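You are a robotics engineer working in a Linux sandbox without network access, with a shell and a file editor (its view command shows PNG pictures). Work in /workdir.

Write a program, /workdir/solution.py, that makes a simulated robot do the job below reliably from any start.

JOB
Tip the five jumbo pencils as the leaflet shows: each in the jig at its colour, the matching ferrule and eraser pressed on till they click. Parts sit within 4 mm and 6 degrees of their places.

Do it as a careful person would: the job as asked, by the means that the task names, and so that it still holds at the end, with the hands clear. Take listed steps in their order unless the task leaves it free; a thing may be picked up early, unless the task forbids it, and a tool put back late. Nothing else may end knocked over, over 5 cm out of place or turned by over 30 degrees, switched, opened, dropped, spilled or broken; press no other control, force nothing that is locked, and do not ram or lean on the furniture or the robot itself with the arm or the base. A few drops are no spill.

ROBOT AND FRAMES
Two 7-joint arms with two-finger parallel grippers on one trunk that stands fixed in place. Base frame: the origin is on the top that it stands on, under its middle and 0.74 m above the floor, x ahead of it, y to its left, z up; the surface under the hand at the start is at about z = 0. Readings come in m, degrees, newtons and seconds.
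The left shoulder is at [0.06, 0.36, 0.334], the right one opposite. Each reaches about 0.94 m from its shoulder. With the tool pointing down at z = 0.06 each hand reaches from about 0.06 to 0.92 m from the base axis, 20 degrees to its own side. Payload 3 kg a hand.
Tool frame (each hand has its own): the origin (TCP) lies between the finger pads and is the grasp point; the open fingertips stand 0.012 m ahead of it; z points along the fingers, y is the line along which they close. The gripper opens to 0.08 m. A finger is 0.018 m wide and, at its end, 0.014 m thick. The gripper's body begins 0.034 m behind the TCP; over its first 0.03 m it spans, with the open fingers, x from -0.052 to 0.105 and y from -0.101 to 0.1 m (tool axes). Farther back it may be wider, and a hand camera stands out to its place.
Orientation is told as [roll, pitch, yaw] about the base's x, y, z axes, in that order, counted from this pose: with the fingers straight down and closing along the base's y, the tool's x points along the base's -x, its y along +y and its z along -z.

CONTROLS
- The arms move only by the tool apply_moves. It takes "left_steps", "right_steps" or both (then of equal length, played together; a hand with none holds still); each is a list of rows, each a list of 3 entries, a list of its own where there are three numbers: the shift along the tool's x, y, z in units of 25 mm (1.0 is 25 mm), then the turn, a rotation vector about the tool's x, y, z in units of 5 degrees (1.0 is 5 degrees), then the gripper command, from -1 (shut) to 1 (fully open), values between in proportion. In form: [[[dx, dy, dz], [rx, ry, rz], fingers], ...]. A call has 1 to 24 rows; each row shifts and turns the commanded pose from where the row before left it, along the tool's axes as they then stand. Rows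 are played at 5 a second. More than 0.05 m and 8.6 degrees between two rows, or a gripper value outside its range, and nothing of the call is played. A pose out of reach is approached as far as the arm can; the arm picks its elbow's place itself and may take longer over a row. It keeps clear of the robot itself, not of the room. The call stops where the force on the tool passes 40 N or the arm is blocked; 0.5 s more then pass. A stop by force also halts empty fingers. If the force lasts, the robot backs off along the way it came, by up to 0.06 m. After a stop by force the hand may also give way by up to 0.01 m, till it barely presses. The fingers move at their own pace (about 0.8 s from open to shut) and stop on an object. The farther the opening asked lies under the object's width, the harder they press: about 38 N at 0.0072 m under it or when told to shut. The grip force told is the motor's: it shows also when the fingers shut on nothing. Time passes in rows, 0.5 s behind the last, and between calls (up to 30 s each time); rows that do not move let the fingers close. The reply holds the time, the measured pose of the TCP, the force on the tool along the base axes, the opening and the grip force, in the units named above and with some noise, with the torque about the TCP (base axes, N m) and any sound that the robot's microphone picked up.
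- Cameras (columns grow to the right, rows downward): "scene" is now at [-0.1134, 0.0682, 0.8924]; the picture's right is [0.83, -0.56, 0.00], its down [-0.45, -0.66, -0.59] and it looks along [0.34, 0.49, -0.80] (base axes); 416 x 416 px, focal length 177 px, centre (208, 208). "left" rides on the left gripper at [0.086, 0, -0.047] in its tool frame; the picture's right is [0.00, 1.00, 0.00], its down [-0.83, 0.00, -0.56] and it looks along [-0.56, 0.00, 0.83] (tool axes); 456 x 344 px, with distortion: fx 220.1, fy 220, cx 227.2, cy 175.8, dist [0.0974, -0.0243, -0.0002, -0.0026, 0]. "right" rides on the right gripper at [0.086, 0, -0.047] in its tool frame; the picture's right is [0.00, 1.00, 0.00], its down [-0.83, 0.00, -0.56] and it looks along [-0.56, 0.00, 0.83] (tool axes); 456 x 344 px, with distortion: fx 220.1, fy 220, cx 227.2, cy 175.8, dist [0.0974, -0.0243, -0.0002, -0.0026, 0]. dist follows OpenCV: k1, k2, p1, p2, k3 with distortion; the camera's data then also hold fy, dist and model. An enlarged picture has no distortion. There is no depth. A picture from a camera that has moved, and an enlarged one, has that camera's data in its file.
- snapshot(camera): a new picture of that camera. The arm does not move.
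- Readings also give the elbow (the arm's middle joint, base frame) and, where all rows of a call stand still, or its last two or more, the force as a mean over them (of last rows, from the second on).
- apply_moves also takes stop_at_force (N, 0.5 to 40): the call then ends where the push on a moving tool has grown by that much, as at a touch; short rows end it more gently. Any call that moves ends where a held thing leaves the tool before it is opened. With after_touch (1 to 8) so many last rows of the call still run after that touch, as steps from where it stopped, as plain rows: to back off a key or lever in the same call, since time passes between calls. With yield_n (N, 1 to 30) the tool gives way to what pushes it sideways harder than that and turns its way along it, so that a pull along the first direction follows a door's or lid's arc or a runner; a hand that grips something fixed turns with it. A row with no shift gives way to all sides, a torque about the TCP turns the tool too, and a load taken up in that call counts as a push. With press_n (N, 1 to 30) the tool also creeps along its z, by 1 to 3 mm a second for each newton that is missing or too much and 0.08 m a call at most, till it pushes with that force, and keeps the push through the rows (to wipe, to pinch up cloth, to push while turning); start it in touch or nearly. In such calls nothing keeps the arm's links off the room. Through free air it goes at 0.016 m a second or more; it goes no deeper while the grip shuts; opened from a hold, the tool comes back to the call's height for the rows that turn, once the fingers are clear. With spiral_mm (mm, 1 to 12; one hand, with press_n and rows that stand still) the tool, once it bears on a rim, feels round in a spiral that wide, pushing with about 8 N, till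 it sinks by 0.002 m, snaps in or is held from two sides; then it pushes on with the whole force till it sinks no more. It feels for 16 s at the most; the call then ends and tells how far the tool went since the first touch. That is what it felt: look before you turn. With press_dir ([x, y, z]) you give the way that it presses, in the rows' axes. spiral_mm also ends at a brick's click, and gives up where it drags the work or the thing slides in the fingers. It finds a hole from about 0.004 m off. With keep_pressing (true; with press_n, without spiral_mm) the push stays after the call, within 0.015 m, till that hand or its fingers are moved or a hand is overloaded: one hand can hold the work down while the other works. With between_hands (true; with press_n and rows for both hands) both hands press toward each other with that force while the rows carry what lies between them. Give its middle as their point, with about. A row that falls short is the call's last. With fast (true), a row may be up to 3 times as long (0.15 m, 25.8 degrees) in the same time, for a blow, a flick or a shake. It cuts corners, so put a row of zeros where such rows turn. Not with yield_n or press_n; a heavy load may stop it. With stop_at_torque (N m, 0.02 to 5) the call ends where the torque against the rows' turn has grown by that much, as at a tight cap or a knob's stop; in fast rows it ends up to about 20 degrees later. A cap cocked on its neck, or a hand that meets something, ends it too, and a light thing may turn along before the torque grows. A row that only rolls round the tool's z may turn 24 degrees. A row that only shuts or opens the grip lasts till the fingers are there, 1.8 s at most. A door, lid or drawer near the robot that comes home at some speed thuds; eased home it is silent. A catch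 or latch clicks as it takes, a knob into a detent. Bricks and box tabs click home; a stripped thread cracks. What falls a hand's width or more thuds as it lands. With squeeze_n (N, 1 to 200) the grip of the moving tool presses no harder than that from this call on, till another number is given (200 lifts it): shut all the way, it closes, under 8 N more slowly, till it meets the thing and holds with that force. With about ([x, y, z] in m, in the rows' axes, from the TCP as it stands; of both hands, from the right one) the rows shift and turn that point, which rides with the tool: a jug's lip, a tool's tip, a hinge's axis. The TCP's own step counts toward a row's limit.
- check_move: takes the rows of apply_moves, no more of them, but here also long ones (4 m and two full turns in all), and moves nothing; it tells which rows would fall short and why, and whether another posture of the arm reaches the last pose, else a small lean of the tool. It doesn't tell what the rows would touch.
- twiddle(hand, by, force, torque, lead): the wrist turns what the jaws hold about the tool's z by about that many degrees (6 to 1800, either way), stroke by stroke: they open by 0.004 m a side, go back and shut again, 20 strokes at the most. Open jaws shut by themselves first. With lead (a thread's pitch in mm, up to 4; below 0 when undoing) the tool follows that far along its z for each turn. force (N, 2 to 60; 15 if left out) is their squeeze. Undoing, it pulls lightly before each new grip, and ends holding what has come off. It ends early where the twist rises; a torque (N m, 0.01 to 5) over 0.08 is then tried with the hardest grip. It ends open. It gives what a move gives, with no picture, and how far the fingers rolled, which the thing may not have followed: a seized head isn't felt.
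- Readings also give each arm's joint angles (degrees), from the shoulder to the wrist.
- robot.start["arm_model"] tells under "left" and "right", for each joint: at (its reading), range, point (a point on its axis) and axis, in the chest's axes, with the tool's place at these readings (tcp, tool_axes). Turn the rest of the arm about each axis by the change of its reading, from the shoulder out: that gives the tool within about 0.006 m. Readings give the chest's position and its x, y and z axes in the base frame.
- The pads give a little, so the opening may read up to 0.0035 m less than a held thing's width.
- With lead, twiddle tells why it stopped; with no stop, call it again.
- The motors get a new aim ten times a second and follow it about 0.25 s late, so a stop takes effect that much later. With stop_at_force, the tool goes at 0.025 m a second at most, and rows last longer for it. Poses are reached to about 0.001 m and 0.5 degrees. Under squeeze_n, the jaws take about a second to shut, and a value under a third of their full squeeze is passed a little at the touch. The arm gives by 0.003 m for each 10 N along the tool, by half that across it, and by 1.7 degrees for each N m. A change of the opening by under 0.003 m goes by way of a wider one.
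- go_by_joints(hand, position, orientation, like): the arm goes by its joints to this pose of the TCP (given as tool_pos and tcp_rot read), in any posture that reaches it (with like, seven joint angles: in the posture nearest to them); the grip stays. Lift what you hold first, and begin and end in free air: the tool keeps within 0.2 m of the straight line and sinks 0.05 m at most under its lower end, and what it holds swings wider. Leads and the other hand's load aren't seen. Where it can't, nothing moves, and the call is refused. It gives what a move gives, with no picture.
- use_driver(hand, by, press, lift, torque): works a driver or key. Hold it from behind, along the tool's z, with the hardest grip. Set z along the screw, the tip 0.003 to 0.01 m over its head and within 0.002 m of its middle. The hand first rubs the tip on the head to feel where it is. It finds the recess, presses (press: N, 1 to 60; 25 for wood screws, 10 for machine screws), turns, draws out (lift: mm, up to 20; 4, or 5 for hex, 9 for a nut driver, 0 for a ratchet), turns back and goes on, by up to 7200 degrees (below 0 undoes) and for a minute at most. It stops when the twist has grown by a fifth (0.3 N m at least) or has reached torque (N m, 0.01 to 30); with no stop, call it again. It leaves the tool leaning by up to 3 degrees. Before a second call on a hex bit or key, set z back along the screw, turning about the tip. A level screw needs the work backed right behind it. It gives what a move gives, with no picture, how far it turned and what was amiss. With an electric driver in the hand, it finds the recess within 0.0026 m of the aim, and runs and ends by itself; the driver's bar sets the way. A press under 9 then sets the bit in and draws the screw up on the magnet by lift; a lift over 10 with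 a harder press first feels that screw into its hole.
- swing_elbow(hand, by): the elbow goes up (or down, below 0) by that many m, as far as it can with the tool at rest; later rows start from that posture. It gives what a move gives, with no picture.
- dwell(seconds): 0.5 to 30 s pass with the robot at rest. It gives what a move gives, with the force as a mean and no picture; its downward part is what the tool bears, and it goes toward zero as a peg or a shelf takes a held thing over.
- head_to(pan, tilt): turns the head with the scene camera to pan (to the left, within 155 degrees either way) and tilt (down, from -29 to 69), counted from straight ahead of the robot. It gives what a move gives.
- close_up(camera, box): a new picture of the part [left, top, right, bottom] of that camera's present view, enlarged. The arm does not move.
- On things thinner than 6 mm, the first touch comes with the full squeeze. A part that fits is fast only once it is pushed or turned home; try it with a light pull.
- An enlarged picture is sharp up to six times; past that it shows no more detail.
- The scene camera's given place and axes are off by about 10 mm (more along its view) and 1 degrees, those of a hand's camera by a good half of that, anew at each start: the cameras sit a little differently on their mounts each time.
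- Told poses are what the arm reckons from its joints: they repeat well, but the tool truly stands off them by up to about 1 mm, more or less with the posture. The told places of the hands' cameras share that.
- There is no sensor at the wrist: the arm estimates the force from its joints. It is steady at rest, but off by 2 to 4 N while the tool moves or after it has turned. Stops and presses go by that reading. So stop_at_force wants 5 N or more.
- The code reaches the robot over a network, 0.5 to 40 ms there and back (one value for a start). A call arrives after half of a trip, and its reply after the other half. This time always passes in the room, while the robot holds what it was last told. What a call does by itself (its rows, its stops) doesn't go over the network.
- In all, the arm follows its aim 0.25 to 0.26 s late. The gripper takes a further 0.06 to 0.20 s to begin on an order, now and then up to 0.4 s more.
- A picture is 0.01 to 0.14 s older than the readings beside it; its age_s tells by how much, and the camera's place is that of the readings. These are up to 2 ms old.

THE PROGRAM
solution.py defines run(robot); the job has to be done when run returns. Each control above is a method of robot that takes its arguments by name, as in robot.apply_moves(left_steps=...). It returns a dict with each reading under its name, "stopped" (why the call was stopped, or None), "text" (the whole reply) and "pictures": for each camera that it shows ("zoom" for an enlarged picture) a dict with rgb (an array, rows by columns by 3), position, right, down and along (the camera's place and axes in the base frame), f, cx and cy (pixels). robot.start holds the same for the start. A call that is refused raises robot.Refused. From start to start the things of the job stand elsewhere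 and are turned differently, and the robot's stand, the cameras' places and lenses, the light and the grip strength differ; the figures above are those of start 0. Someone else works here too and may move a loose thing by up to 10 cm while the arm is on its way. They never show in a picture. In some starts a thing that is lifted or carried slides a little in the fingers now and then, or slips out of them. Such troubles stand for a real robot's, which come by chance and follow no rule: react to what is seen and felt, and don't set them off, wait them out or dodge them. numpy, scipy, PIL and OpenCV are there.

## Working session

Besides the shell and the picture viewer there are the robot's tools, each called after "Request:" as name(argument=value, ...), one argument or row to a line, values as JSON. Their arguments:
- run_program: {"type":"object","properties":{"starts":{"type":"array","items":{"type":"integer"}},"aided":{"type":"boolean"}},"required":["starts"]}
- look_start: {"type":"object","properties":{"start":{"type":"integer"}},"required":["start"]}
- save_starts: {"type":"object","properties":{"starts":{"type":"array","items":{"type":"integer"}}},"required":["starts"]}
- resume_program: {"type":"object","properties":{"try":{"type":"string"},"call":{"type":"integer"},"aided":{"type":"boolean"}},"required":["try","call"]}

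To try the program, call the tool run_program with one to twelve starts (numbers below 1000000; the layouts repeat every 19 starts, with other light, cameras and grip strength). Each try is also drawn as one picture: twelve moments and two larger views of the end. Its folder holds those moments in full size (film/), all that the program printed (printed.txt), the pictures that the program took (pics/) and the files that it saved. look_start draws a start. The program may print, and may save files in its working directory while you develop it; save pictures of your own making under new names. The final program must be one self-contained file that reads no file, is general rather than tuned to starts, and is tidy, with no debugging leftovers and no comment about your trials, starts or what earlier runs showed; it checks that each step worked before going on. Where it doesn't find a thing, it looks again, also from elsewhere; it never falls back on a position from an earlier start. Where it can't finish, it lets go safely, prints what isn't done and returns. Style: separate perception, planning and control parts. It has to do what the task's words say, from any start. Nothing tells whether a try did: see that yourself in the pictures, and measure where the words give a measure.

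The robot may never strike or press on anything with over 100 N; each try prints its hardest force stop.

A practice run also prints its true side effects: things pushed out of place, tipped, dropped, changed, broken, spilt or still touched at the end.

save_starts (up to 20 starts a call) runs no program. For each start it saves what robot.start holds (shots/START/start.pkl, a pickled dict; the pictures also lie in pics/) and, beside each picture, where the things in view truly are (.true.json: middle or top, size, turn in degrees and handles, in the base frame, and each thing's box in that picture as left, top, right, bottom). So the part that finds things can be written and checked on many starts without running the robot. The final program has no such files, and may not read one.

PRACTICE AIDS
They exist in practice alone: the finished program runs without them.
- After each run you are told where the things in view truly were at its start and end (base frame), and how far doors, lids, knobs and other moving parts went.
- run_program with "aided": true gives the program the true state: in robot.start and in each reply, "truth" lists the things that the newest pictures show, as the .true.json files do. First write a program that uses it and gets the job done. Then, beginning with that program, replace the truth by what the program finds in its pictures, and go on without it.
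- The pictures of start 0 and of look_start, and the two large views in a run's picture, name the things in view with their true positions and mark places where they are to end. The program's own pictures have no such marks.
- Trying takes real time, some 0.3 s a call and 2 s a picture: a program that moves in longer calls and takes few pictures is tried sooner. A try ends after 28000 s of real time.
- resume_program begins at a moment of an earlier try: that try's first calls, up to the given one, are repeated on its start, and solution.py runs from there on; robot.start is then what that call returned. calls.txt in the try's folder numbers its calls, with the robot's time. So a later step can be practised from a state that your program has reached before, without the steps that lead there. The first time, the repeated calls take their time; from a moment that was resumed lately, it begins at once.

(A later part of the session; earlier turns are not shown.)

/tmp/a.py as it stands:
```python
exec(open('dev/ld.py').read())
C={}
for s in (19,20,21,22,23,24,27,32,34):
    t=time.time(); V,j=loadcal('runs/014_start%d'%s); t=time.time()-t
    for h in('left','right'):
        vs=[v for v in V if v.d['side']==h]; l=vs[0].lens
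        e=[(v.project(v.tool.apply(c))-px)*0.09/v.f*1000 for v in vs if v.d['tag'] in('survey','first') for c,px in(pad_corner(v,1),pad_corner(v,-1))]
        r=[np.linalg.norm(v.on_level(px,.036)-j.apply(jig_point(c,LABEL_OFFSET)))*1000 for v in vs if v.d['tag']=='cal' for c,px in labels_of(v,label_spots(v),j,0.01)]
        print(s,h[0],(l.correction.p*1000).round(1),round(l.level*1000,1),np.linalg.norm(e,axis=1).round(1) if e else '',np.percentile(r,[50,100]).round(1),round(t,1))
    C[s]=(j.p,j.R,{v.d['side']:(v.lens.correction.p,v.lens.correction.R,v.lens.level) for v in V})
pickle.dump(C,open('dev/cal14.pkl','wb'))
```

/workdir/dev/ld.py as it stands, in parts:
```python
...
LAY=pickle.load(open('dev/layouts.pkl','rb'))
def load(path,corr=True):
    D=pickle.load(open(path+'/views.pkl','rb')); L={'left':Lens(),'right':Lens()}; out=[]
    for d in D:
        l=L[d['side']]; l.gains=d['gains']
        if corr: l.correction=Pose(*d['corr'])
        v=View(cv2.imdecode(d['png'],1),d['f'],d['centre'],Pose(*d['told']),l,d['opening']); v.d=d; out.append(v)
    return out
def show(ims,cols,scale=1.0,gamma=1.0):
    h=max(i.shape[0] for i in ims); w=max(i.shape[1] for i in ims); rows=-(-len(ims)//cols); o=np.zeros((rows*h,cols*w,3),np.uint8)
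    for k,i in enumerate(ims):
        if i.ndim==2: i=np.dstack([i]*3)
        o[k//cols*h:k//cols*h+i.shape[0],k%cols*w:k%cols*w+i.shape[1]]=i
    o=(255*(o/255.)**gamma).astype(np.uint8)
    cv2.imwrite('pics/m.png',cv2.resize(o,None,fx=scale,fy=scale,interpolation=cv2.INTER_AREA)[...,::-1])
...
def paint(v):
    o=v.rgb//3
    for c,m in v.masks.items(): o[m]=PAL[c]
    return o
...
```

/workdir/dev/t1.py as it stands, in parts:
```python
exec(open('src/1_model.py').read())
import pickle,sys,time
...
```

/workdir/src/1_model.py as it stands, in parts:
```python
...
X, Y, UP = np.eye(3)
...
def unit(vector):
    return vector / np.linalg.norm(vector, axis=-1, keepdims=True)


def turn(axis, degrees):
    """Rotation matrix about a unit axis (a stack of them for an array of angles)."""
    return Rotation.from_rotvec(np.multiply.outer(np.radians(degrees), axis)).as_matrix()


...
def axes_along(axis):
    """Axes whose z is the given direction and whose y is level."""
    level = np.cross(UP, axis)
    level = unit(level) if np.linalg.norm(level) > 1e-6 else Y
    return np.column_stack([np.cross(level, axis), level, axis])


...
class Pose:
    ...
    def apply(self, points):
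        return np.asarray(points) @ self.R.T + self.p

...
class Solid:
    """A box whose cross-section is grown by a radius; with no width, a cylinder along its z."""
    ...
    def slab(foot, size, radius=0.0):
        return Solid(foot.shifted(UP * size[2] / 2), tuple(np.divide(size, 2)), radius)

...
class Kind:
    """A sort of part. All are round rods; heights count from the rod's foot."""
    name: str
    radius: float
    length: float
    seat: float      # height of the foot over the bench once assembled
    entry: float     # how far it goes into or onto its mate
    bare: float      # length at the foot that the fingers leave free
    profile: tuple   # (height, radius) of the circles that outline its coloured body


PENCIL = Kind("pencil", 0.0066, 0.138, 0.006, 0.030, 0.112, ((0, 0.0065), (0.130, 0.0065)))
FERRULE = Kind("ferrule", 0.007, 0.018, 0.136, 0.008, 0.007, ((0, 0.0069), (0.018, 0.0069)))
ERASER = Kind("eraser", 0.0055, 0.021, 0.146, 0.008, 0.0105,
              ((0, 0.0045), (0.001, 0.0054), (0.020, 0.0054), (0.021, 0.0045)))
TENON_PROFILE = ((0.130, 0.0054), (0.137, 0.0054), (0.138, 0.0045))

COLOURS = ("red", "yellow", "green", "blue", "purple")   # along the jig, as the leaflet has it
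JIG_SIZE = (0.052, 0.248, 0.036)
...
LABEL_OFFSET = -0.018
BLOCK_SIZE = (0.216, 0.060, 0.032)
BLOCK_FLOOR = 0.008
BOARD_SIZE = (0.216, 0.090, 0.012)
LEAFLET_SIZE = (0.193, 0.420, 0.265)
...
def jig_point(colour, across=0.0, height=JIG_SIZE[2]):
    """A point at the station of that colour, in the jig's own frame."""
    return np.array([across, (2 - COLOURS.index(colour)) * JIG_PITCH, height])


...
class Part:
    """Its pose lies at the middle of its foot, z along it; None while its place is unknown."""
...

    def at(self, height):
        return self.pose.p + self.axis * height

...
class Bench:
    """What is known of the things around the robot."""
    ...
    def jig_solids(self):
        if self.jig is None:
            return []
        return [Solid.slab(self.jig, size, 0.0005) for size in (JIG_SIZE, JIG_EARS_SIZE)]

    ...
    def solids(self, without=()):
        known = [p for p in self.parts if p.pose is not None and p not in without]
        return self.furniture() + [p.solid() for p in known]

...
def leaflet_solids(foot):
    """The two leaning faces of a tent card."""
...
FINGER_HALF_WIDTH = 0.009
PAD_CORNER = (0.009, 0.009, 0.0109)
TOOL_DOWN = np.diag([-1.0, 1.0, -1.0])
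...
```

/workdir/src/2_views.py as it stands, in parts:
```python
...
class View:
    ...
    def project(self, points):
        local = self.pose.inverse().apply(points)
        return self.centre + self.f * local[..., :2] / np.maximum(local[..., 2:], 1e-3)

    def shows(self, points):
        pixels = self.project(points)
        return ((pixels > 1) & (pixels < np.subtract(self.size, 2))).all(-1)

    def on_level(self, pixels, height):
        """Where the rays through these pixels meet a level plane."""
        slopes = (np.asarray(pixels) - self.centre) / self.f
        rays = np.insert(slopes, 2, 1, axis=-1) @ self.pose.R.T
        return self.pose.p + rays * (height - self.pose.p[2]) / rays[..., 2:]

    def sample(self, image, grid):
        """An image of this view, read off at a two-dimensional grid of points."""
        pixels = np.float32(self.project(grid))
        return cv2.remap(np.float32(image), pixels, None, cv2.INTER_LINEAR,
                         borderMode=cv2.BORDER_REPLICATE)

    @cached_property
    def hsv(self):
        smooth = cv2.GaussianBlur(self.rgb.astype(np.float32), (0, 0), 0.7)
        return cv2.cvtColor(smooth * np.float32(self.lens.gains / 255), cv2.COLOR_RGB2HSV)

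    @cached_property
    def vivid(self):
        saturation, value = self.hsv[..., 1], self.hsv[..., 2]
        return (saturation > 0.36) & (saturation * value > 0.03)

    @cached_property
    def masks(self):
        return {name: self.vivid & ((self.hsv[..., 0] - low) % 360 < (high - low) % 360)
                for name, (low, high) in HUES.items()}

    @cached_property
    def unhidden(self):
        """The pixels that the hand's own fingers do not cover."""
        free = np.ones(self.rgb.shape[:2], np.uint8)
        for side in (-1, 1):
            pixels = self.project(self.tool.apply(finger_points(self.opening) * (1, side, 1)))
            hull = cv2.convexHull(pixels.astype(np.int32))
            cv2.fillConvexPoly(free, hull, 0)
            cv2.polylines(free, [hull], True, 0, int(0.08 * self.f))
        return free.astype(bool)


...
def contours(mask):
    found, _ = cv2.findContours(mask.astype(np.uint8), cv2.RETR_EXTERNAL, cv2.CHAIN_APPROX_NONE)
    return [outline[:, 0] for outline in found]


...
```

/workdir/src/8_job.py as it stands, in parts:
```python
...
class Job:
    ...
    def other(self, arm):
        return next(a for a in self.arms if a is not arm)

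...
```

```bash
cd /workdir && python - <<'E'
s=open('src/1_model.py').read()
s=s.replace("PAD_CORNER = (0.009, 0.009, 0.0109)","PAD_CORNER = (0.009, 0.0094, 0.0109)")
s=s.replace('''    profile: tuple   # (height, radius) of the circles that outline its coloured body
''','''    profile: tuple   # (height, radius) of the circles that outline its coloured body
    tenon: tuple = ()   # the same for an end of bare wood
''').replace('''((0, 0.0065), (0.130, 0.0065)))''','''((0, 0.0066), (0.130, 0.0066)),
              ((0.130, 0.0054), (0.137, 0.0054), (0.138, 0.0045)))''').replace("TENON_PROFILE = ((0.130, 0.0054), (0.137, 0.0054), (0.138, 0.0045))\n","")
open('src/1_model.py','w').write(s)
E
python /tmp/a.py >/dev/null
cat > src/3_rods.py <<'E'


# --- The parts, found by laying their outlines over the pictures

@dataclass(frozen=True)
class Leeway:
    """How far a part may be from a guess: shifted, turned about its x, and tipped about its y."""
    across: float
    up: float
    swing: float
    tip: float


STANDING = Leeway(0.01, 0.001, 0.1, 0.1)
LYING = Leeway(0.01, 0.002, 40, 3)


@dataclass
class Sighting:
    kind: Kind
    pose: Pose
    match: float   # the share of its outline that the pictures bear out


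def outline_points(view, profile, pose, span):
    """Points along a rod's outline in a view (in the rod's frame), and the outline's normals."""
    around = turn(UP, np.arange(0, 360, 10)) @ X
    rims = np.vstack([around * radius + UP * height for height, radius in profile])
    pixels = view.project(pose.apply(rims))
    hull = cv2.convexHull(np.float32(pixels), returnPoints=False)[:, 0]
    hull = np.r_[hull, hull[0]]
    way = np.r_[0, np.cumsum(np.linalg.norm(np.diff(rims[hull], axis=0), axis=1))]
    marks = np.arange(0.0005, way[-1], 0.0015)
    points = np.column_stack([np.interp(marks, way, values) for values in rims[hull].T])
    along = np.diff(pixels[hull], axis=0)[np.searchsorted(way, marks) - 1]
    wanted = (span[0] <= points[:, 2]) & (points[:, 2] <= span[1]) & view.sees(pose.apply(points))
    return points[wanted], unit(along[wanted, ::-1] * (1, -1))


def edge_offsets(view, colour, points, normals, reach):
    """How far beyond each outline point its colour ends; NaN if that is not within reach."""
    steps = np.linspace(-reach, reach, 41)
    per_metre = normals * (view.f / view.depth(points))[:, None]
    probes = np.float32(view.project(points)[:, None] + steps[:, None] * per_metre[:, None])
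    inside = cv2.remap(view.masks[colour] * np.uint8(255), probes, None, cv2.INTER_LINEAR) / 255
    last = np.cumsum((inside > 0.5) - 0.2, axis=1).argmax(1)
    return np.where((last > 0) & (last < len(steps) - 1), steps[last] + reach / 40, np.nan)


def find_edges(views, kind, colour, pose, span, reach):
    """Per view and colour: the outline's points, their normals and the offsets of the edge."""
    for view, (name, profile) in itertools.product(views, ((colour, kind.profile),
                                                           ("wood", kind.tenon))):
        if profile and view.depth(pose.p) > 0.03:
            points, normals = outline_points(view, profile, pose, span)
            if len(points):
                offsets = edge_offsets(view, name, pose.apply(points), normals, reach)
                yield view, points, normals, offsets


def fit_rod(views, kind, colour, guess, leeway, span=(-1, 1), reach=0.006):
    """Move a part's outline from a guess onto the pictures; span limits the length that counts."""
    pivot = UP * np.clip(span, 0, kind.length).mean()
    scale = np.array([leeway.across, leeway.across, leeway.up, leeway.swing, leeway.tip])

    def pose_at(values):
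        change = values * scale
        axes = guess.R @ Rotation.from_rotvec([*change[3:], 0], degrees=True).as_matrix()
        return Pose(guess.apply(pivot) + change[:3] - axes @ pivot, axes)

    def extents(values, edges):
        pose = pose_at(values)
        return np.concatenate([(view.project(pose.apply(points)) * normals).sum(1)
                               * view.depth(guess.apply(points)) / view.f
                               for view, points, normals, _ in edges])

    def errors(values, edges, seen):
        return np.r_[np.nan_to_num(extents(values, edges) - seen) / 0.001, values]

    best = np.zeros(5)
    for share in (1, 0.7, 0.4, 0.25):
        edges = list(find_edges(views, kind, colour, pose_at(best), span, max(reach * share, 0.002)))
        if not edges:
            return Sighting(kind, guess, 0.0)
        seen = extents(best, edges) + np.concatenate([offsets for *_, offsets in edges])
        best = least_squares(errors, best, args=(edges, seen), loss="soft_l1", f_scale=0.3,
                             max_nfev=8).x
    misses = np.nan_to_num(extents(best, edges) - seen, nan=1.0)
    return Sighting(kind, pose_at(best), np.exp(-(misses / 0.0012) ** 2).mean())


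def identify(views, colour, spot, ground, kinds=(FERRULE, ERASER)):
    """The best reading of a small patch of colour as each of these kinds, standing or lying."""
    foot = np.r_[spot[:2], ground]
    standing = replace(STANDING, up=0.004) if ground else STANDING
    for kind in kinds:
        tries = [fit_rod(views, kind, colour, Pose(foot), standing)]
        for axis in turn(UP, [0, 45, 90, 135]) @ X:
            guess = Pose(foot + UP * kind.radius - axis * kind.length / 2, axes_along(axis))
            tries.append(fit_rod(views, kind, colour, guess, LYING))
        yield max(tries, key=lambda sighting: sighting.match)
E
cat > src/4_bench.py <<'E'


# --- The whole bench, from a row of views from above

class TopView:
    """Maps of the bench: what the views agree on at a given height."""

    CELL = 0.002

    def __init__(self, views):
        self.views = views
        across = [view.pose.p[1] for view in views]
        self._corner = np.array([-0.08, min(across) - 0.2])
        self._shape = (420, int((max(across) - min(across) + 0.4) / self.CELL))

    def point(self, cells, height=0.0):
        return np.insert(self._corner + np.multiply(cells, self.CELL), 2, height, axis=-1)

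    def _layer(self, view, image, height):
        pixels = np.float32([(0, 0), (1, 0), (1, 1), (0, 1)]) * np.float32(view.size)
        cells = (view.on_level(pixels, height)[:, :2] - self._corner) / self.CELL
        onto = cv2.getPerspectiveTransform(pixels, np.float32(cells[:, ::-1]))
        return cv2.warpPerspective(cv2.blur(np.float32(image), (3, 3)), onto, self._shape[::-1])

    def votes(self, mask_of, height):
        """The share of the views that have each cell within their mask."""
        votes = sum(self._layer(v, mask_of(v) & v.unhidden, height) for v in self.views)
        return votes / np.maximum(sum(self._layer(v, v.unhidden, height) for v in self.views), 1.3)

    def edges(self, image_of, height):
        """Which way an image rises across its edges: two maps, for x and for y."""
        total, count = 0.0, 0.0
        for view in self.views:
            seen = cv2.erode(self._layer(view, view.unhidden, height), np.ones((7, 7))) > 0.99
            layer = cv2.GaussianBlur(self._layer(view, image_of(view), height), (0, 0), 1.2)
            slope = np.array(np.gradient(layer))
            total, count = total + seen * slope / (np.hypot(*slope) + 0.04), count + seen
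        return np.float32(total / np.maximum(count, 1))

    def peaks(self, score, least, apart):
        """The cells where a score is highest, best first."""
        score = score.copy()
        while score.max() > least:
            cell = np.unravel_index(score.argmax(), score.shape)
            cv2.circle(score, (int(cell[1]), int(cell[0])), int(apart / self.CELL), 0, -1)
            yield cell

    def outlines(self, edges, corners, yaws, least):
        """Poses at which a chain of corners (anticlockwise round the bright side) lies on edges."""
        reach = int(np.linalg.norm(corners, axis=1).max() / self.CELL) + 2
        best, best_yaw = np.zeros((2, *self._shape), np.float32)
        for yaw in yaws:
            chain = np.array(corners) @ turn(UP, yaw)[:2, :2].T / self.CELL + reach
            kernel = np.zeros((2 * reach + 1, 2 * reach + 1, 2), np.float32)
            for a, b in zip(chain, chain[1:]):
                rows, columns = np.linspace(a, b, int(np.linalg.norm(b - a))).round().astype(int).T
                np.add.at(kernel, (rows, columns), unit(b - a)[::-1] * (-1, 1))
            kernel /= np.linalg.norm(kernel, axis=2).sum()
            score = sum(cv2.filter2D(edges[i], -1, kernel[..., i], borderType=cv2.BORDER_CONSTANT)
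                        for i in (0, 1))
            best_yaw[score > best], best = yaw, np.maximum(score, best)
        return [Pose(self.point(cell), turn(UP, best_yaw[cell]))
                for cell in self.peaks(best, least, 0.35)]

    def cover(self, solids, margin):
        """The cells over which any of these solids stands."""
        covered = np.zeros(self._shape, np.uint8)
        signs = np.array(list(itertools.product((-1, 1), repeat=3)))
        for solid in solids:
            corners = solid.pose.apply(signs * np.add(solid.half, solid.radius + margin))
            cells = (corners[:, :2] - self._corner)[:, ::-1] / self.CELL
            cv2.fillConvexPoly(covered, cv2.convexHull(cells.round().astype(np.int32)), 1)
        return covered.astype(bool)


def brightness(view):
    return np.log(view.hsv[..., 2] + 0.05)


def find_leaflets(top):
    """The tent cards, by the long straight edge on which their front stands."""
    depth, width, _ = LEAFLET_SIZE
    fronts = top.outlines(top.edges(brightness, 0.0), [(0, width / 2), (0, -width / 2)],
                          np.arange(-40, 40.1, 1.0), 0.33)
    return [solid for front in fronts for solid in leaflet_solids(front @ Pose(X * depth / 2))]


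def find_trays(top):
    """The wooden pencil block and the pale tip board."""
    trays = []
    for size, image_of in ((BLOCK_SIZE, lambda view: view.masks["wood"]), (BOARD_SIZE, brightness)):
        corners = np.array([(1, 1), (-1, 1), (-1, -1), (1, -1), (1, 1)]) * size[:2] / 2
        found = top.outlines(top.edges(image_of, size[2]), corners, np.arange(0, 180, 2), 0.25)
        trays += [Solid.slab(foot, size, 0.0015) for foot in found[:1]]
    return trays


def low_votes(top, colour):
    """Where the colour is on the bench or on one of the low things on it."""
    return np.max([top.votes(lambda view: view.masks[colour], height)
                   for height in (0.008, 0.018, 0.03, 0.042)], axis=0)


def standing_out(votes):
    """Keeps the patches that are no larger than a part."""
    return cv2.blur(votes, (5, 5)) - 1.5 * cv2.blur(votes, (21, 21))


def find_pencil(top, colour):
    """The best sighting of a pencil, standing or lying; or None."""
    votes = np.mean([top.votes(lambda view: view.masks[colour], height)
                     for height in np.linspace(0.045, 0.125, 6)], axis=0)
    tries = [fit_rod(top.views, PENCIL, colour, Pose(top.point(cell, BLOCK_FLOOR)),
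                     Leeway(0.01, 0.002, 1, 1), span=(0.035, 1))
             for cell in itertools.islice(top.peaks(standing_out(votes), 0.2, 0.02), 3)]
    for patch in contours(low_votes(top, colour) > 0.55):
        if 0.07 < max(cv2.minAreaRect(patch)[1]) * top.CELL < 0.17:
            line = cv2.fitLine(np.float32(patch[:, ::-1]), cv2.DIST_L2, 0, 0.01, 0.01)[:, 0]
            for axis in np.outer((1, -1), np.r_[line[:2], 0]):
                guess = Pose(top.point(line[2:], 0.012) - axis * 0.065, axes_along(axis))
                tries.append(fit_rod(top.views, PENCIL, colour, guess, Leeway(0.02, 0.02, 10, 15),
                                     reach=0.012))
    return max(tries, key=lambda sighting: sighting.match, default=None)


def find_tips(top, colour, kinds, bench, taken):
    """Sightings of the loose ferrule and eraser of a colour, no two at the same spot."""
    score = standing_out(low_votes(top, colour) * ~taken)
    spots = [top.point(cell) for cell in itertools.islice(top.peaks(score, 0.25, 0.012), 5)]
    tries = [sighting for spot in spots
             for sighting in identify(top.views, colour, spot, bench.ground(spot))]
    chosen = []
    for sighting in sorted(tries, key=lambda s: -s.match):
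        if not any(sighting.kind is other.kind
                   or np.linalg.norm(sighting.middle - other.middle) < 0.009 for other in chosen):
            chosen.append(sighting)
    return [sighting for sighting in chosen if sighting.kind in kinds]


def find_clutter(top, taken):
    """Boxes round the coloured things that do not belong to the job."""
    heights = np.arange(0.01, 0.14, 0.01)
    layers = [top.votes(lambda view: view.vivid, height) > 0.6 for height in heights]
    ground = cv2.morphologyEx(np.uint8(layers[0] & ~taken), cv2.MORPH_OPEN, np.ones((3, 3)))
    boxes = []
    for patch in contours(ground):
        (column, row), sides, angle = cv2.minAreaRect(patch)
        inside = cv2.fillPoly(np.zeros_like(ground), [patch], 1).astype(bool)
        height = max(h for h, layer in zip(heights, layers) if layer[inside].any())
        size = (sides[1] * top.CELL, sides[0] * top.CELL, height + 0.012)
        boxes.append(Solid.slab(Pose(top.point((row, column)), turn(UP, -angle)), size, 0.003))
    return boxes


def read_bench(views, bench):
    """Bring all that is known of the bench up to date with these views."""
    top = TopView(views)
    bench.leaflets = find_leaflets(top) or bench.leaflets
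    bench.trays = find_trays(top)
    loose = [part for part in bench.parts if not part.fitted]
    for part in loose:
        part.pose = None
        if part.kind is PENCIL:
            part.take(find_pencil(top, part.colour))
    pencils = [p.solid() for p in bench.parts if p.kind is PENCIL and p.pose is not None]
    labels = Solid(bench.jig @ Pose(jig_point("green", LABEL_OFFSET)), (0.006, JIG_SIZE[1] / 2, 0))
    taken = top.cover(bench.leaflets, -0.012) | top.cover(pencils + [labels], 0.001)
    for colour in COLOURS:
        kinds = [part.kind for part in loose if part.colour == colour and part.kind is not PENCIL]
        for sighting in find_tips(top, colour, kinds, bench, taken) if kinds else []:
            bench.part(sighting.kind, colour).take(sighting)
    bench.clutter = []
    bench.clutter = find_clutter(top, top.cover(bench.solids(), 0.006))
E
python - <<'E'
s=open('src/3_rods.py').read()
s=s.replace('''pictures bear out
''','''pictures bear out

    @property
    def middle(self):
        return self.pose.apply(UP * self.kind.length / 2)
''')
open('src/3_rods.py','w').write(s)
s=open('src/1_model.py').read()
s=s.replace('''    def at(self, height):''','''    def take(self, sighting):
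        self.pose = sighting.pose if sighting and sighting.match > 0.4 else None
        self.match = sighting and sighting.match

    def at(self, height):''')
open('src/1_model.py','w').write(s)
s=open('src/2_views.py').read()
s=s.replace('''    def on_level(self''','''    def sees(self, points):
        """Which points are in the picture and not behind a finger."""
        column, row = self.project(points).round().clip(0, np.subtract(self.size, 1)).astype(int).T
        return self.shows(points) & self.unhidden[row, column]

    def on_level(self''').replace("int(0.08 * self.f)","1 + int(0.4 * self.opening * self.f)")
open('src/2_views.py','w').write(s)
E
cat >> dev/ld.py <<'E'
def load14(s):
    V=load('runs/014_start%d'%s,False); p,R,L=pickle.load(open('dev/cal14.pkl','rb'))[s]
    for v in V: c=L[v.d['side']]; v.lens.correction=Pose(c[0],c[1]); v.lens.level=c[2]
    return [v for v in V if v.d['tag']=='survey'],Bench([Part(k,c) for k in(PENCIL,FERRULE,ERASER) for c in COLOURS],Pose(p,R))
TN={'pencil':'jumbo pencil','ferrule':'ferrule','eraser':'eraser plug'}
def draw_bench(V,b):
    top=TopView(V); w=[top._layer(v,v.unhidden,0.01) for v in V]
    im=(sum(top._layer(v,v.rgb,0.01)*x[...,None] for v,x in zip(V,w))/np.maximum(sum(w),1)[...,None]).astype(np.uint8)
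    for S,col in((b.leaflets,(255,0,0)),(b.trays+b.jig_solids(),(0,255,0)),(b.clutter,(0,255,255)),([p.solid() for p in b.parts if p.pose is not None],(255,255,255))):
        for s in S:
            cs=contours(top.cover([s],0)); cv2.polylines(im,cs,True,col)
            if S is b.clutter: cv2.putText(im,'%d'%(s.top*1000),tuple(cs[0][0].tolist()),0,0.35,col)
    return im[30:380]
def score(b,T):
    out=[]
    for p in b.parts:
        if p.pose is None: out.append(str(p)+' MISSING'); continue
        t=min([t for t in T if t['name']==TN[p.kind.name]],key=lambda t:np.linalg.norm(t['centre']-p.middle))
        out.append('%s%s %.1f/%d%s'%(p.colour[0],p.kind.name[0],np.linalg.norm(t['centre']-p.middle)*1000,getattr(p,'match',0)*100,('' if p.upright else 'L')+('!' if p.upright==(t['tilt']>45) else '')))
    return ' '.join(out)
E
cat > dev/t4.py <<'E'
exec(open('dev/ld.py').read())
ims=[]
for s in map(int,sys.argv[1:]):
    V,b=load14(s); t=time.time(); read_bench(V,b); print(s,round(time.time()-t),score(b,LAY[s%19]),flush=True); ims.append(draw_bench(V,b))
show(ims,3,1,0.8)
E
rm pics/m.png; python dev/t4.py 19 20 21 22 23 24 27 32 34
```

```text
19 20 rp 2.8/52 yp 2.4/60 green pencil MISSING bp 2.5/42 purple pencil MISSING rf 1.4/90 yf 1.1/77 gf 3.9/61 bf 1.7/72 pf 1.7/74L re 1.6/89 ye 1.4/77 ge 2.2/65 be 1.5/88 pe 2.3/81
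20 21 rp 889.0/48 yp 2.7/79 gp 4.3/45 blue pencil MISSING purple pencil MISSING rf 2.0/70 yf 1.5/69 green ferrule MISSING bf 1.8/59 pf 2.5/48 re 1.3/94 ye 1.4/76L ge 55.2/62 be 1.3/88 pe 1.2/69
21 19 rp 4.2/45 yp 1.6/57 green pencil MISSING blue pencil MISSING pp 5.0/42 rf 0.6/79 yellow ferrule MISSING green ferrule MISSING blue ferrule MISSING pf 1.5/52 re 1.4/91 ye 1.3/73 ge 152.9/55 be 74.3/59L! pe 2.1/70
22 20 rp 782.0/43 yp 2.5/60 green pencil MISSING blue pencil MISSING purple pencil MISSING rf 0.2/81 yellow ferrule MISSING green ferrule MISSING bf 2.7/60 pf 3.1/44 re 0.9/88 ye 1.7/71 ge 75.5/60 be 1.0/79 pe 1.3/74
23 19 rp 5.1/40 yp 1.5/73 green pencil MISSING blue pencil MISSING purple pencil MISSING rf 0.9/76 yf 1.4/84 gf 1.9/64 bf 0.7/65 pf 1.0/51 re 0.8/88 ye 0.9/85 ge 1.4/64 be 1.6/95 pe 1.2/76
24 19 rp 803.3/41 yp 2.2/61 green pencil MISSING blue pencil MISSING purple pencil MISSING rf 0.6/83 yf 3.6/60 gf 1.4/56L bf 0.5/60 pf 0.3/62 re 0.8/91 ye 0.2/74 ge 1.4/61 be 0.6/67 pe 1.0/66
27 19 rp 5.2/43 yp 1.5/80 green pencil MISSING blue pencil MISSING pp 11.5/40 rf 1.1/82 yf 1.0/83 gf 3.8/51 bf 0.8/64 pf 3.7/54 re 1.7/90 ye 1.0/88L! ge 0.8/75 be 0.9/85 pe 1.3/77
32 21 rp 768.0/44 yp 1.7/73 green pencil MISSING blue pencil MISSING purple pencil MISSING rf 1.2/86 yf 1.6/67 gf 1.5/48L bf 1.3/59 pf 1.3/58 re 1.3/93 ye 0.8/87L! ge 1.7/61 be 1.0/79 pe 0.8/66
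34 20 red pencil MISSING yp 1.5/75 green pencil MISSING blue pencil MISSING purple pencil MISSING rf 1.2/85 yf 1.5/78 gf 1.4/53L bf 1.2/63 pf 1.9/60 re 0.9/90 ye 0.9/81 ge 1.9/63 be 0.7/86 pe 1.0/76
```

```bash
cd /workdir && cp pics/m.png pics/b.png && cat > /tmp/b.py <<'E'
exec(open('dev/ld.py').read())
ims=[]
for s,k in((21,2),(22,2),(20,3)):
    V,b=load14(s); v=V[k]; print(v.lens.gains); sl=np.s_[230:800,230:1230]
    ims+=[np.clip(v.rgb*v.lens.gains,0,255).astype(np.uint8)[sl],paint(v)[sl]]
show(ims,2,0.9,0.85)
E
rm pics/m.png; python /tmp/b.py
```

```text
[0.8654891 1.        1.1243732]
[0.8448563 1.        1.1009995]
[0.95001686 1.         1.0829116 ]
```

View /workdir/pics/m.png

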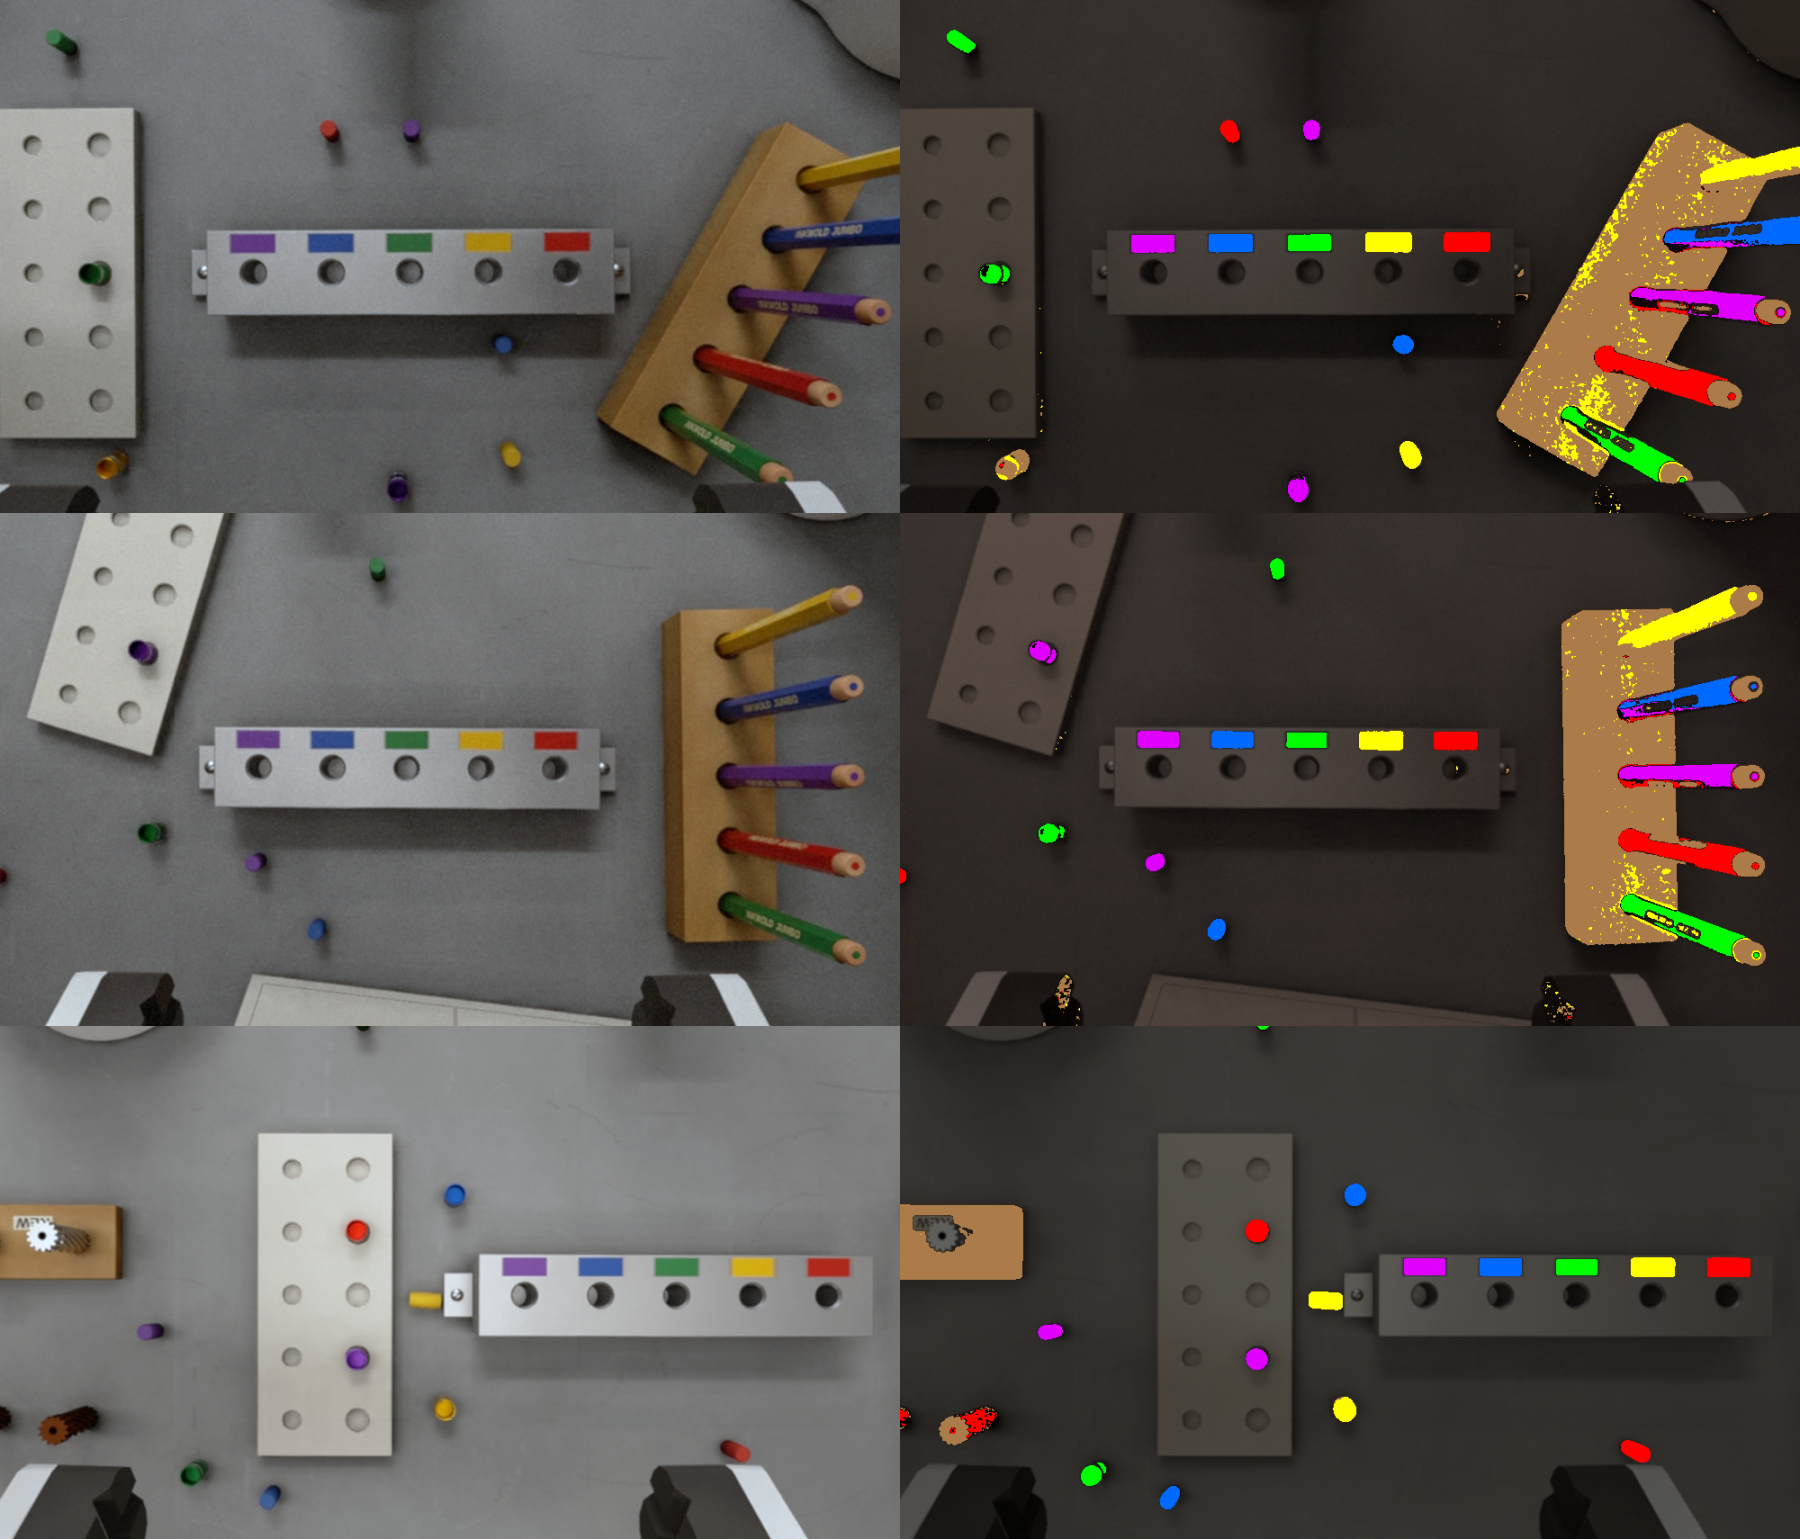

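```bash
cd /workdir && python - <<'E'
s=open('src/2_views.py').read()
a=s.index("HUES ="); b=s.index("@dataclass\nclass Lens")
s=s[:a]+'''# First and last hue, and least saturation.
TINTS = {"red": (335, 14, 0.42), "wood": (14, 42, 0.3), "yellow": (24, 68, 0.45),
         "green": (85, 175, 0.26), "blue": (195, 248, 0.28), "purple": (252, 325, 0.27)}


'''+s[b:]
a=s.index("    @cached_property\n    def vivid"); b=s.index("    @cached_property\n    def unhidden")
s=s[:a]+'''    @cached_property
    def masks(self):
        """For each tint, the pixels that have it."""
        hue, saturation, value = cv2.split(self.hsv)
        masks = {}
        for name, (first, last, least) in TINTS.items():
            mask = ((hue - first) % 360 < (last - first) % 360) & (saturation > least) \\
                & (saturation * value > 0.06 * least)
            mask = cv2.morphologyEx(np.uint8(mask), cv2.MORPH_OPEN, np.ones((2, 2)))
            masks[name] = cv2.morphologyEx(mask, cv2.MORPH_CLOSE, np.ones((5, 5))).astype(bool)
        return masks

    @cached_property
    def vivid(self):
        return np.any(list(self.masks.values()), axis=0)

'''.replace("cv2.morphologyEx(np.uint8(mask), cv2.MORPH_OPEN, np.ones((2, 2)))","cv2.medianBlur(np.uint8(mask), 3)")+s[b:]
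s=s.replace('''    @cached_property
    def hsv(self):
        smooth = cv2.GaussianBlur(self.rgb.astype(np.float32), (0, 0), 0.7)
        return cv2.cvtColor(smooth * np.float32(self.lens.gains / 255), cv2.COLOR_RGB2HSV)
''','''    @cached_property
    def smooth(self):
        return cv2.GaussianBlur(np.float32(self.rgb * self.lens.gains / 255), (0, 0), 0.7)

    @cached_property
    def brightness(self):
        return np.log(self.smooth.max(2) + 0.05)
''').replace("cv2.split(self.hsv)","cv2.split(cv2.cvtColor(self.smooth, cv2.COLOR_RGB2HSV))").replace("view.hsv[..., 2]","view.smooth.max(2)")
open('src/2_views.py','w').write(s)
s=open('src/4_bench.py').read()
s=s.replace("    return np.log(view.hsv[..., 2] + 0.05)","    return view.brightness")
open('src/4_bench.py','w').write(s)
s=open('src/3_rods.py').read()
a=s.index("    steps = np.linspace(-reach"); b=s.index("def find_edges")
s=s[:a]+'''    steps = np.arange(-reach, reach, 0.0001)
    per_metre = normals * (view.f / view.depth(points))[:, None]
    probes = np.float32(view.project(points)[:, None] + steps[:, None] * per_metre[:, None])
    inside = cv2.remap(view.masks[colour].view(np.uint8), probes, None, cv2.INTER_NEAREST)
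    last = np.cumsum(inside - 0.2, axis=1).argmax(1)
    shades = np.sqrt(cv2.remap(view.smooth, probes, None, cv2.INTER_CUBIC).clip(0) + 0.05)
    change = np.linalg.norm(np.gradient(cv2.blur(shades, (3, 1)), axis=1), axis=2)
    sharpest = (change * np.exp(-((steps - steps[last, None] - 0.0003) / 0.0015) ** 4)).argmax(1)
    return np.where((last > 0) & (last < len(steps) - 1), steps[sharpest], np.nan)


'''+s[b:]
s=s.replace("max(reach * share, 0.002)","max(reach * share, 0.003)").replace("(1, 0.7, 0.4, 0.25)","(1, 0.7, 0.4)")
open('src/3_rods.py','w').write(s)
E
rm pics/m.png; python dev/t4.py 19 20 21 22 23 24 27 32 34
```

```text
19 19 rp 2.8/59 yp 3.0/59 gp 1.7/40 bp 1.0/51 pp 1.3/48 rf 1.5/87 yf 1.5/84 gf 1.6/66 bf 1.7/87 pf 1.8/89L re 1.7/92 ye 2.1/94 ge 1.4/92 be 1.6/97 pe 2.2/93
20 21 rp 888.7/48 yp 620.8/40 gp 1.3/54 blue pencil MISSING pp 2.2/46 rf 1.6/60 yf 0.9/74 gf 0.9/63 bf 1.7/74 pf 1.3/58 re 1.4/90 ye 0.8/84L ge 1.5/90 be 1.3/95 pe 0.9/91
21 20 rp 1.0/50 yellow pencil MISSING gp 2.2/57 blue pencil MISSING pp 3.3/40 rf 1.3/78 yf 1.7/82 gf 1.7/63 bf 226.3/66 pf 1.5/60 re 1.9/89 ye 1.6/87 ge 1.8/87 be 1.2/72 pe 1.6/91
22 20 rp 758.8/43 yellow pencil MISSING gp 2.7/60 blue pencil MISSING purple pencil MISSING rf 1.2/75 yf 0.5/78 gf 1.4/64 bf 0.4/72 pf 1.9/62 re 1.2/89 ye 1.3/77 ge 1.3/87 be 1.3/89 pe 1.3/88
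23 21 rp 4.0/40 yp 631.2/43 green pencil MISSING bp 1.6/41 pp 1.3/47 rf 1.5/62 yf 2.1/79 gf 2.3/80 bf 1.0/75 pf 1.3/62 re 0.8/88 ye 0.8/89 ge 1.3/89 be 1.5/96 pe 1.5/91
24 22 red pencil MISSING yellow pencil MISSING gp 2.0/40 blue pencil MISSING purple pencil MISSING rf 0.7/77 yf 1.1/83 gf 1.0/79L bf 0.5/75 pf 0.4/74 re 1.1/93 ye 0.4/91 ge 0.5/90 be 0.6/90 pe 0.7/90
27 20 rp 2.7/48 yp 626.6/44 gp 340.4/45 blue pencil MISSING pp 7.0/45 rf 1.3/75 yf 1.1/78 gf 1.7/62 bf 1.0/79 pf 0.7/64 re 1.8/88 ye 1.7/93 ge 1.1/97 be 1.5/93 pe 1.2/95
32 20 red pencil MISSING yp 1.5/54 green pencil MISSING bp 1.2/42 pp 1.0/40 rf 1.6/76 yf 1.7/79 gf 1.4/68L bf 1.5/78 pf 1.3/72 re 1.6/90 ye 1.3/90 ge 1.5/82 be 1.3/90 pe 1.0/88
34 21 red pencil MISSING yp 242.7/47 green pencil MISSING blue pencil MISSING purple pencil MISSING rf 1.6/78 yf 1.9/81 gf 1.4/77L bf 1.4/79 pf 1.8/76 re 0.9/89 ye 1.3/90 ge 1.1/93 be 1.0/93 pe 1.0/92
```

View /workdir/pics/m.png

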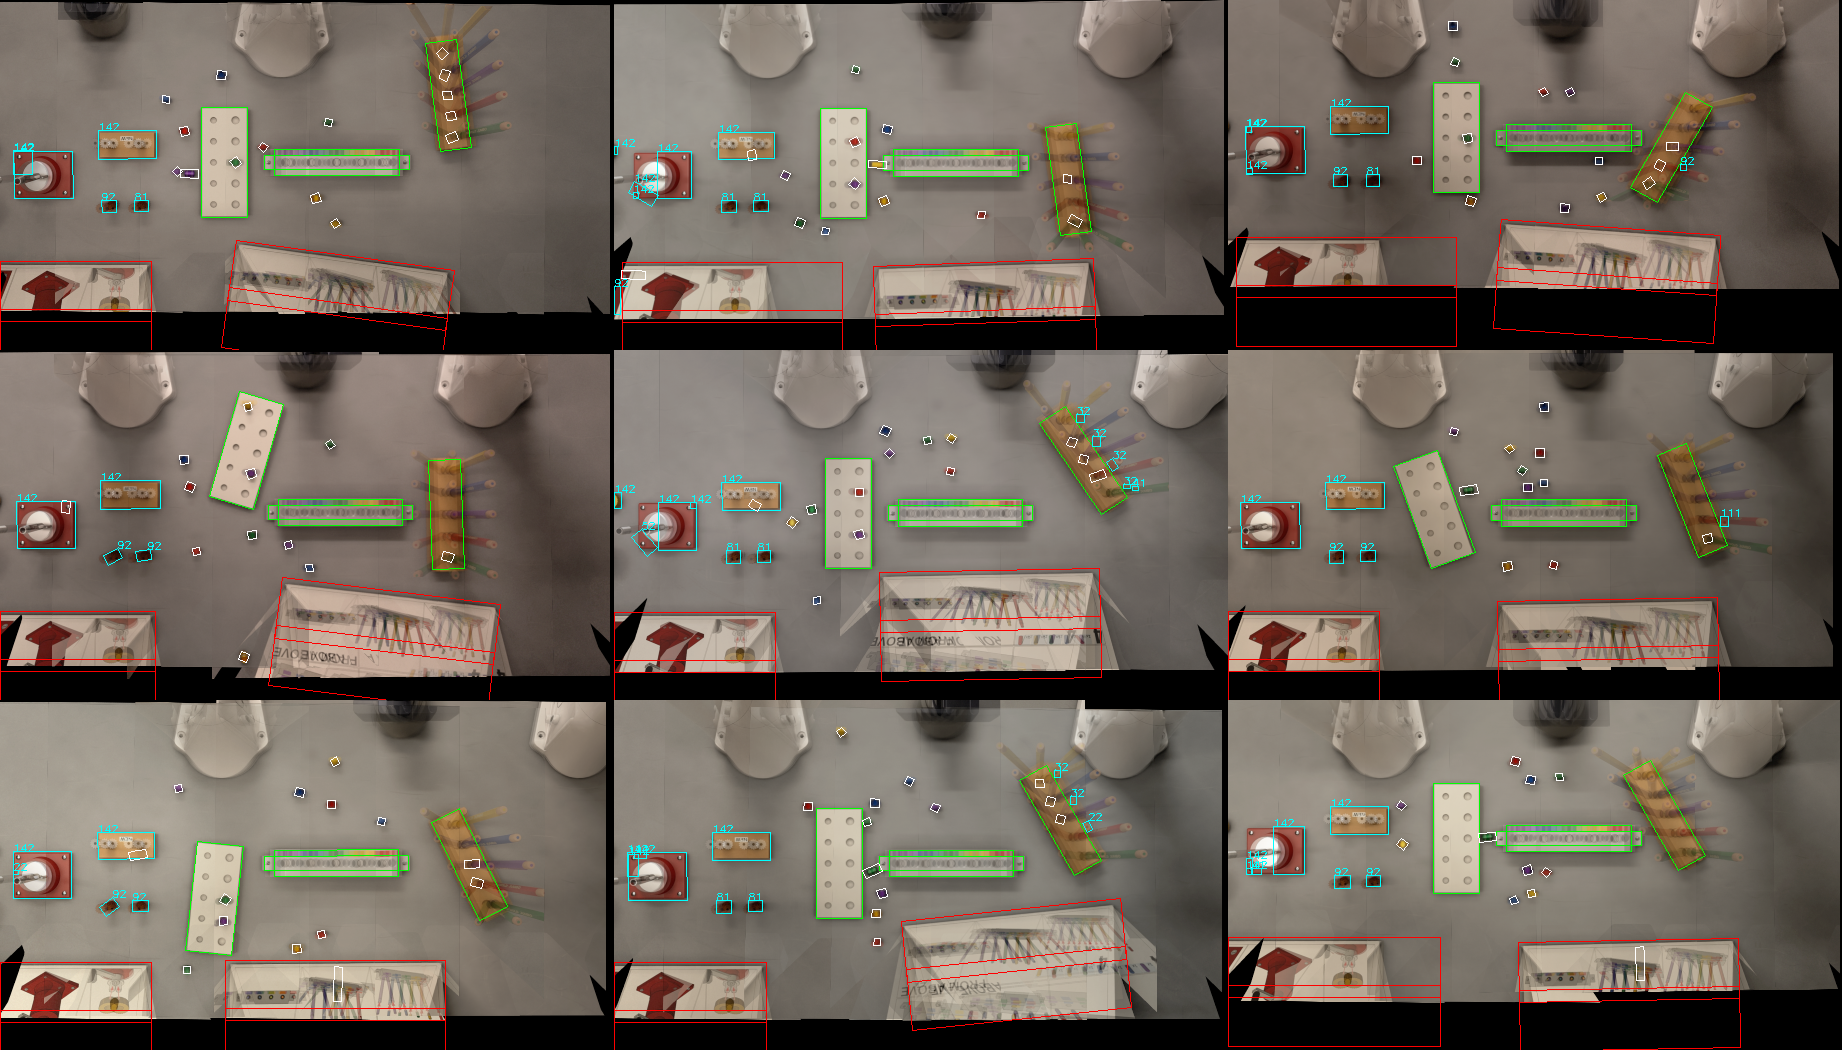

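```bash
cd /workdir && cat >> dev/ld.py <<'E'
def draw_fit(v,kind,colour,pose,span=(-1,1),size=300,pad=0.012):
    P=pose.apply(np.outer(np.clip(span,0,kind.length),UP)); px=v.project(P); c=px.mean(0); h=np.abs(px-c).max()+pad*v.f/v.depth(P).min(); k=size/2/h
    M=np.array([[k,0,size/2-k*c[0]],[0,k,size/2-k*c[1]]]); im=cv2.warpAffine(np.clip(v.rgb*v.lens.gains,0,255).astype(np.uint8),M,(size,size))
    for _,pts,n,off in find_edges([v],kind,colour,pose,span,0.003):
        W=pose.apply(pts); a=v.project(W); e=a+n*(off*v.f/v.depth(W))[:,None]
        for p,q in zip(a,e):
            cv2.circle(im,tuple((M@np.r_[p,1]).round().astype(int).tolist()),0,(255,255,255))
            if np.isfinite(q[0]): cv2.circle(im,tuple((M@np.r_[q,1]).round().astype(int).tolist()),1,(0,255,255))
    return im
E
cat > /tmp/b.py <<'E'
exec(open('dev/ld.py').read())
ims=[]
V,b=load14(24)
for c,p in (('red',[0.318,0.242]),('yellow',[0.201,0.196]),('blue',[0.24,0.211])):
    s=fit_rod(V,PENCIL,c,Pose(np.r_[p,0.008]),Leeway(0.01,0.002,1,1),span=(0.035,1)); print(s.match,s.middle,s.pose.R[:,2])
    ims+=[draw_fit(v,PENCIL,c,s.pose,(0.035,1)) for v in V[:4]]
show(ims,4,1,0.85)
E
rm pics/m.png; python /tmp/b.py
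```

```text
0.3995213700281908 [0.31707784 0.24256341 0.07572045] [ 0.00528874 -0.01195855  0.99991451]
0.435803090328109 [0.20043706 0.19445317 0.07603485] [-5.95561701e-04  9.61045595e-03  9.99953641e-01]
0.3405553250139757 [0.23759222 0.21746275 0.07609206] [ 0.02601433 -0.10356148  0.99428279]
```

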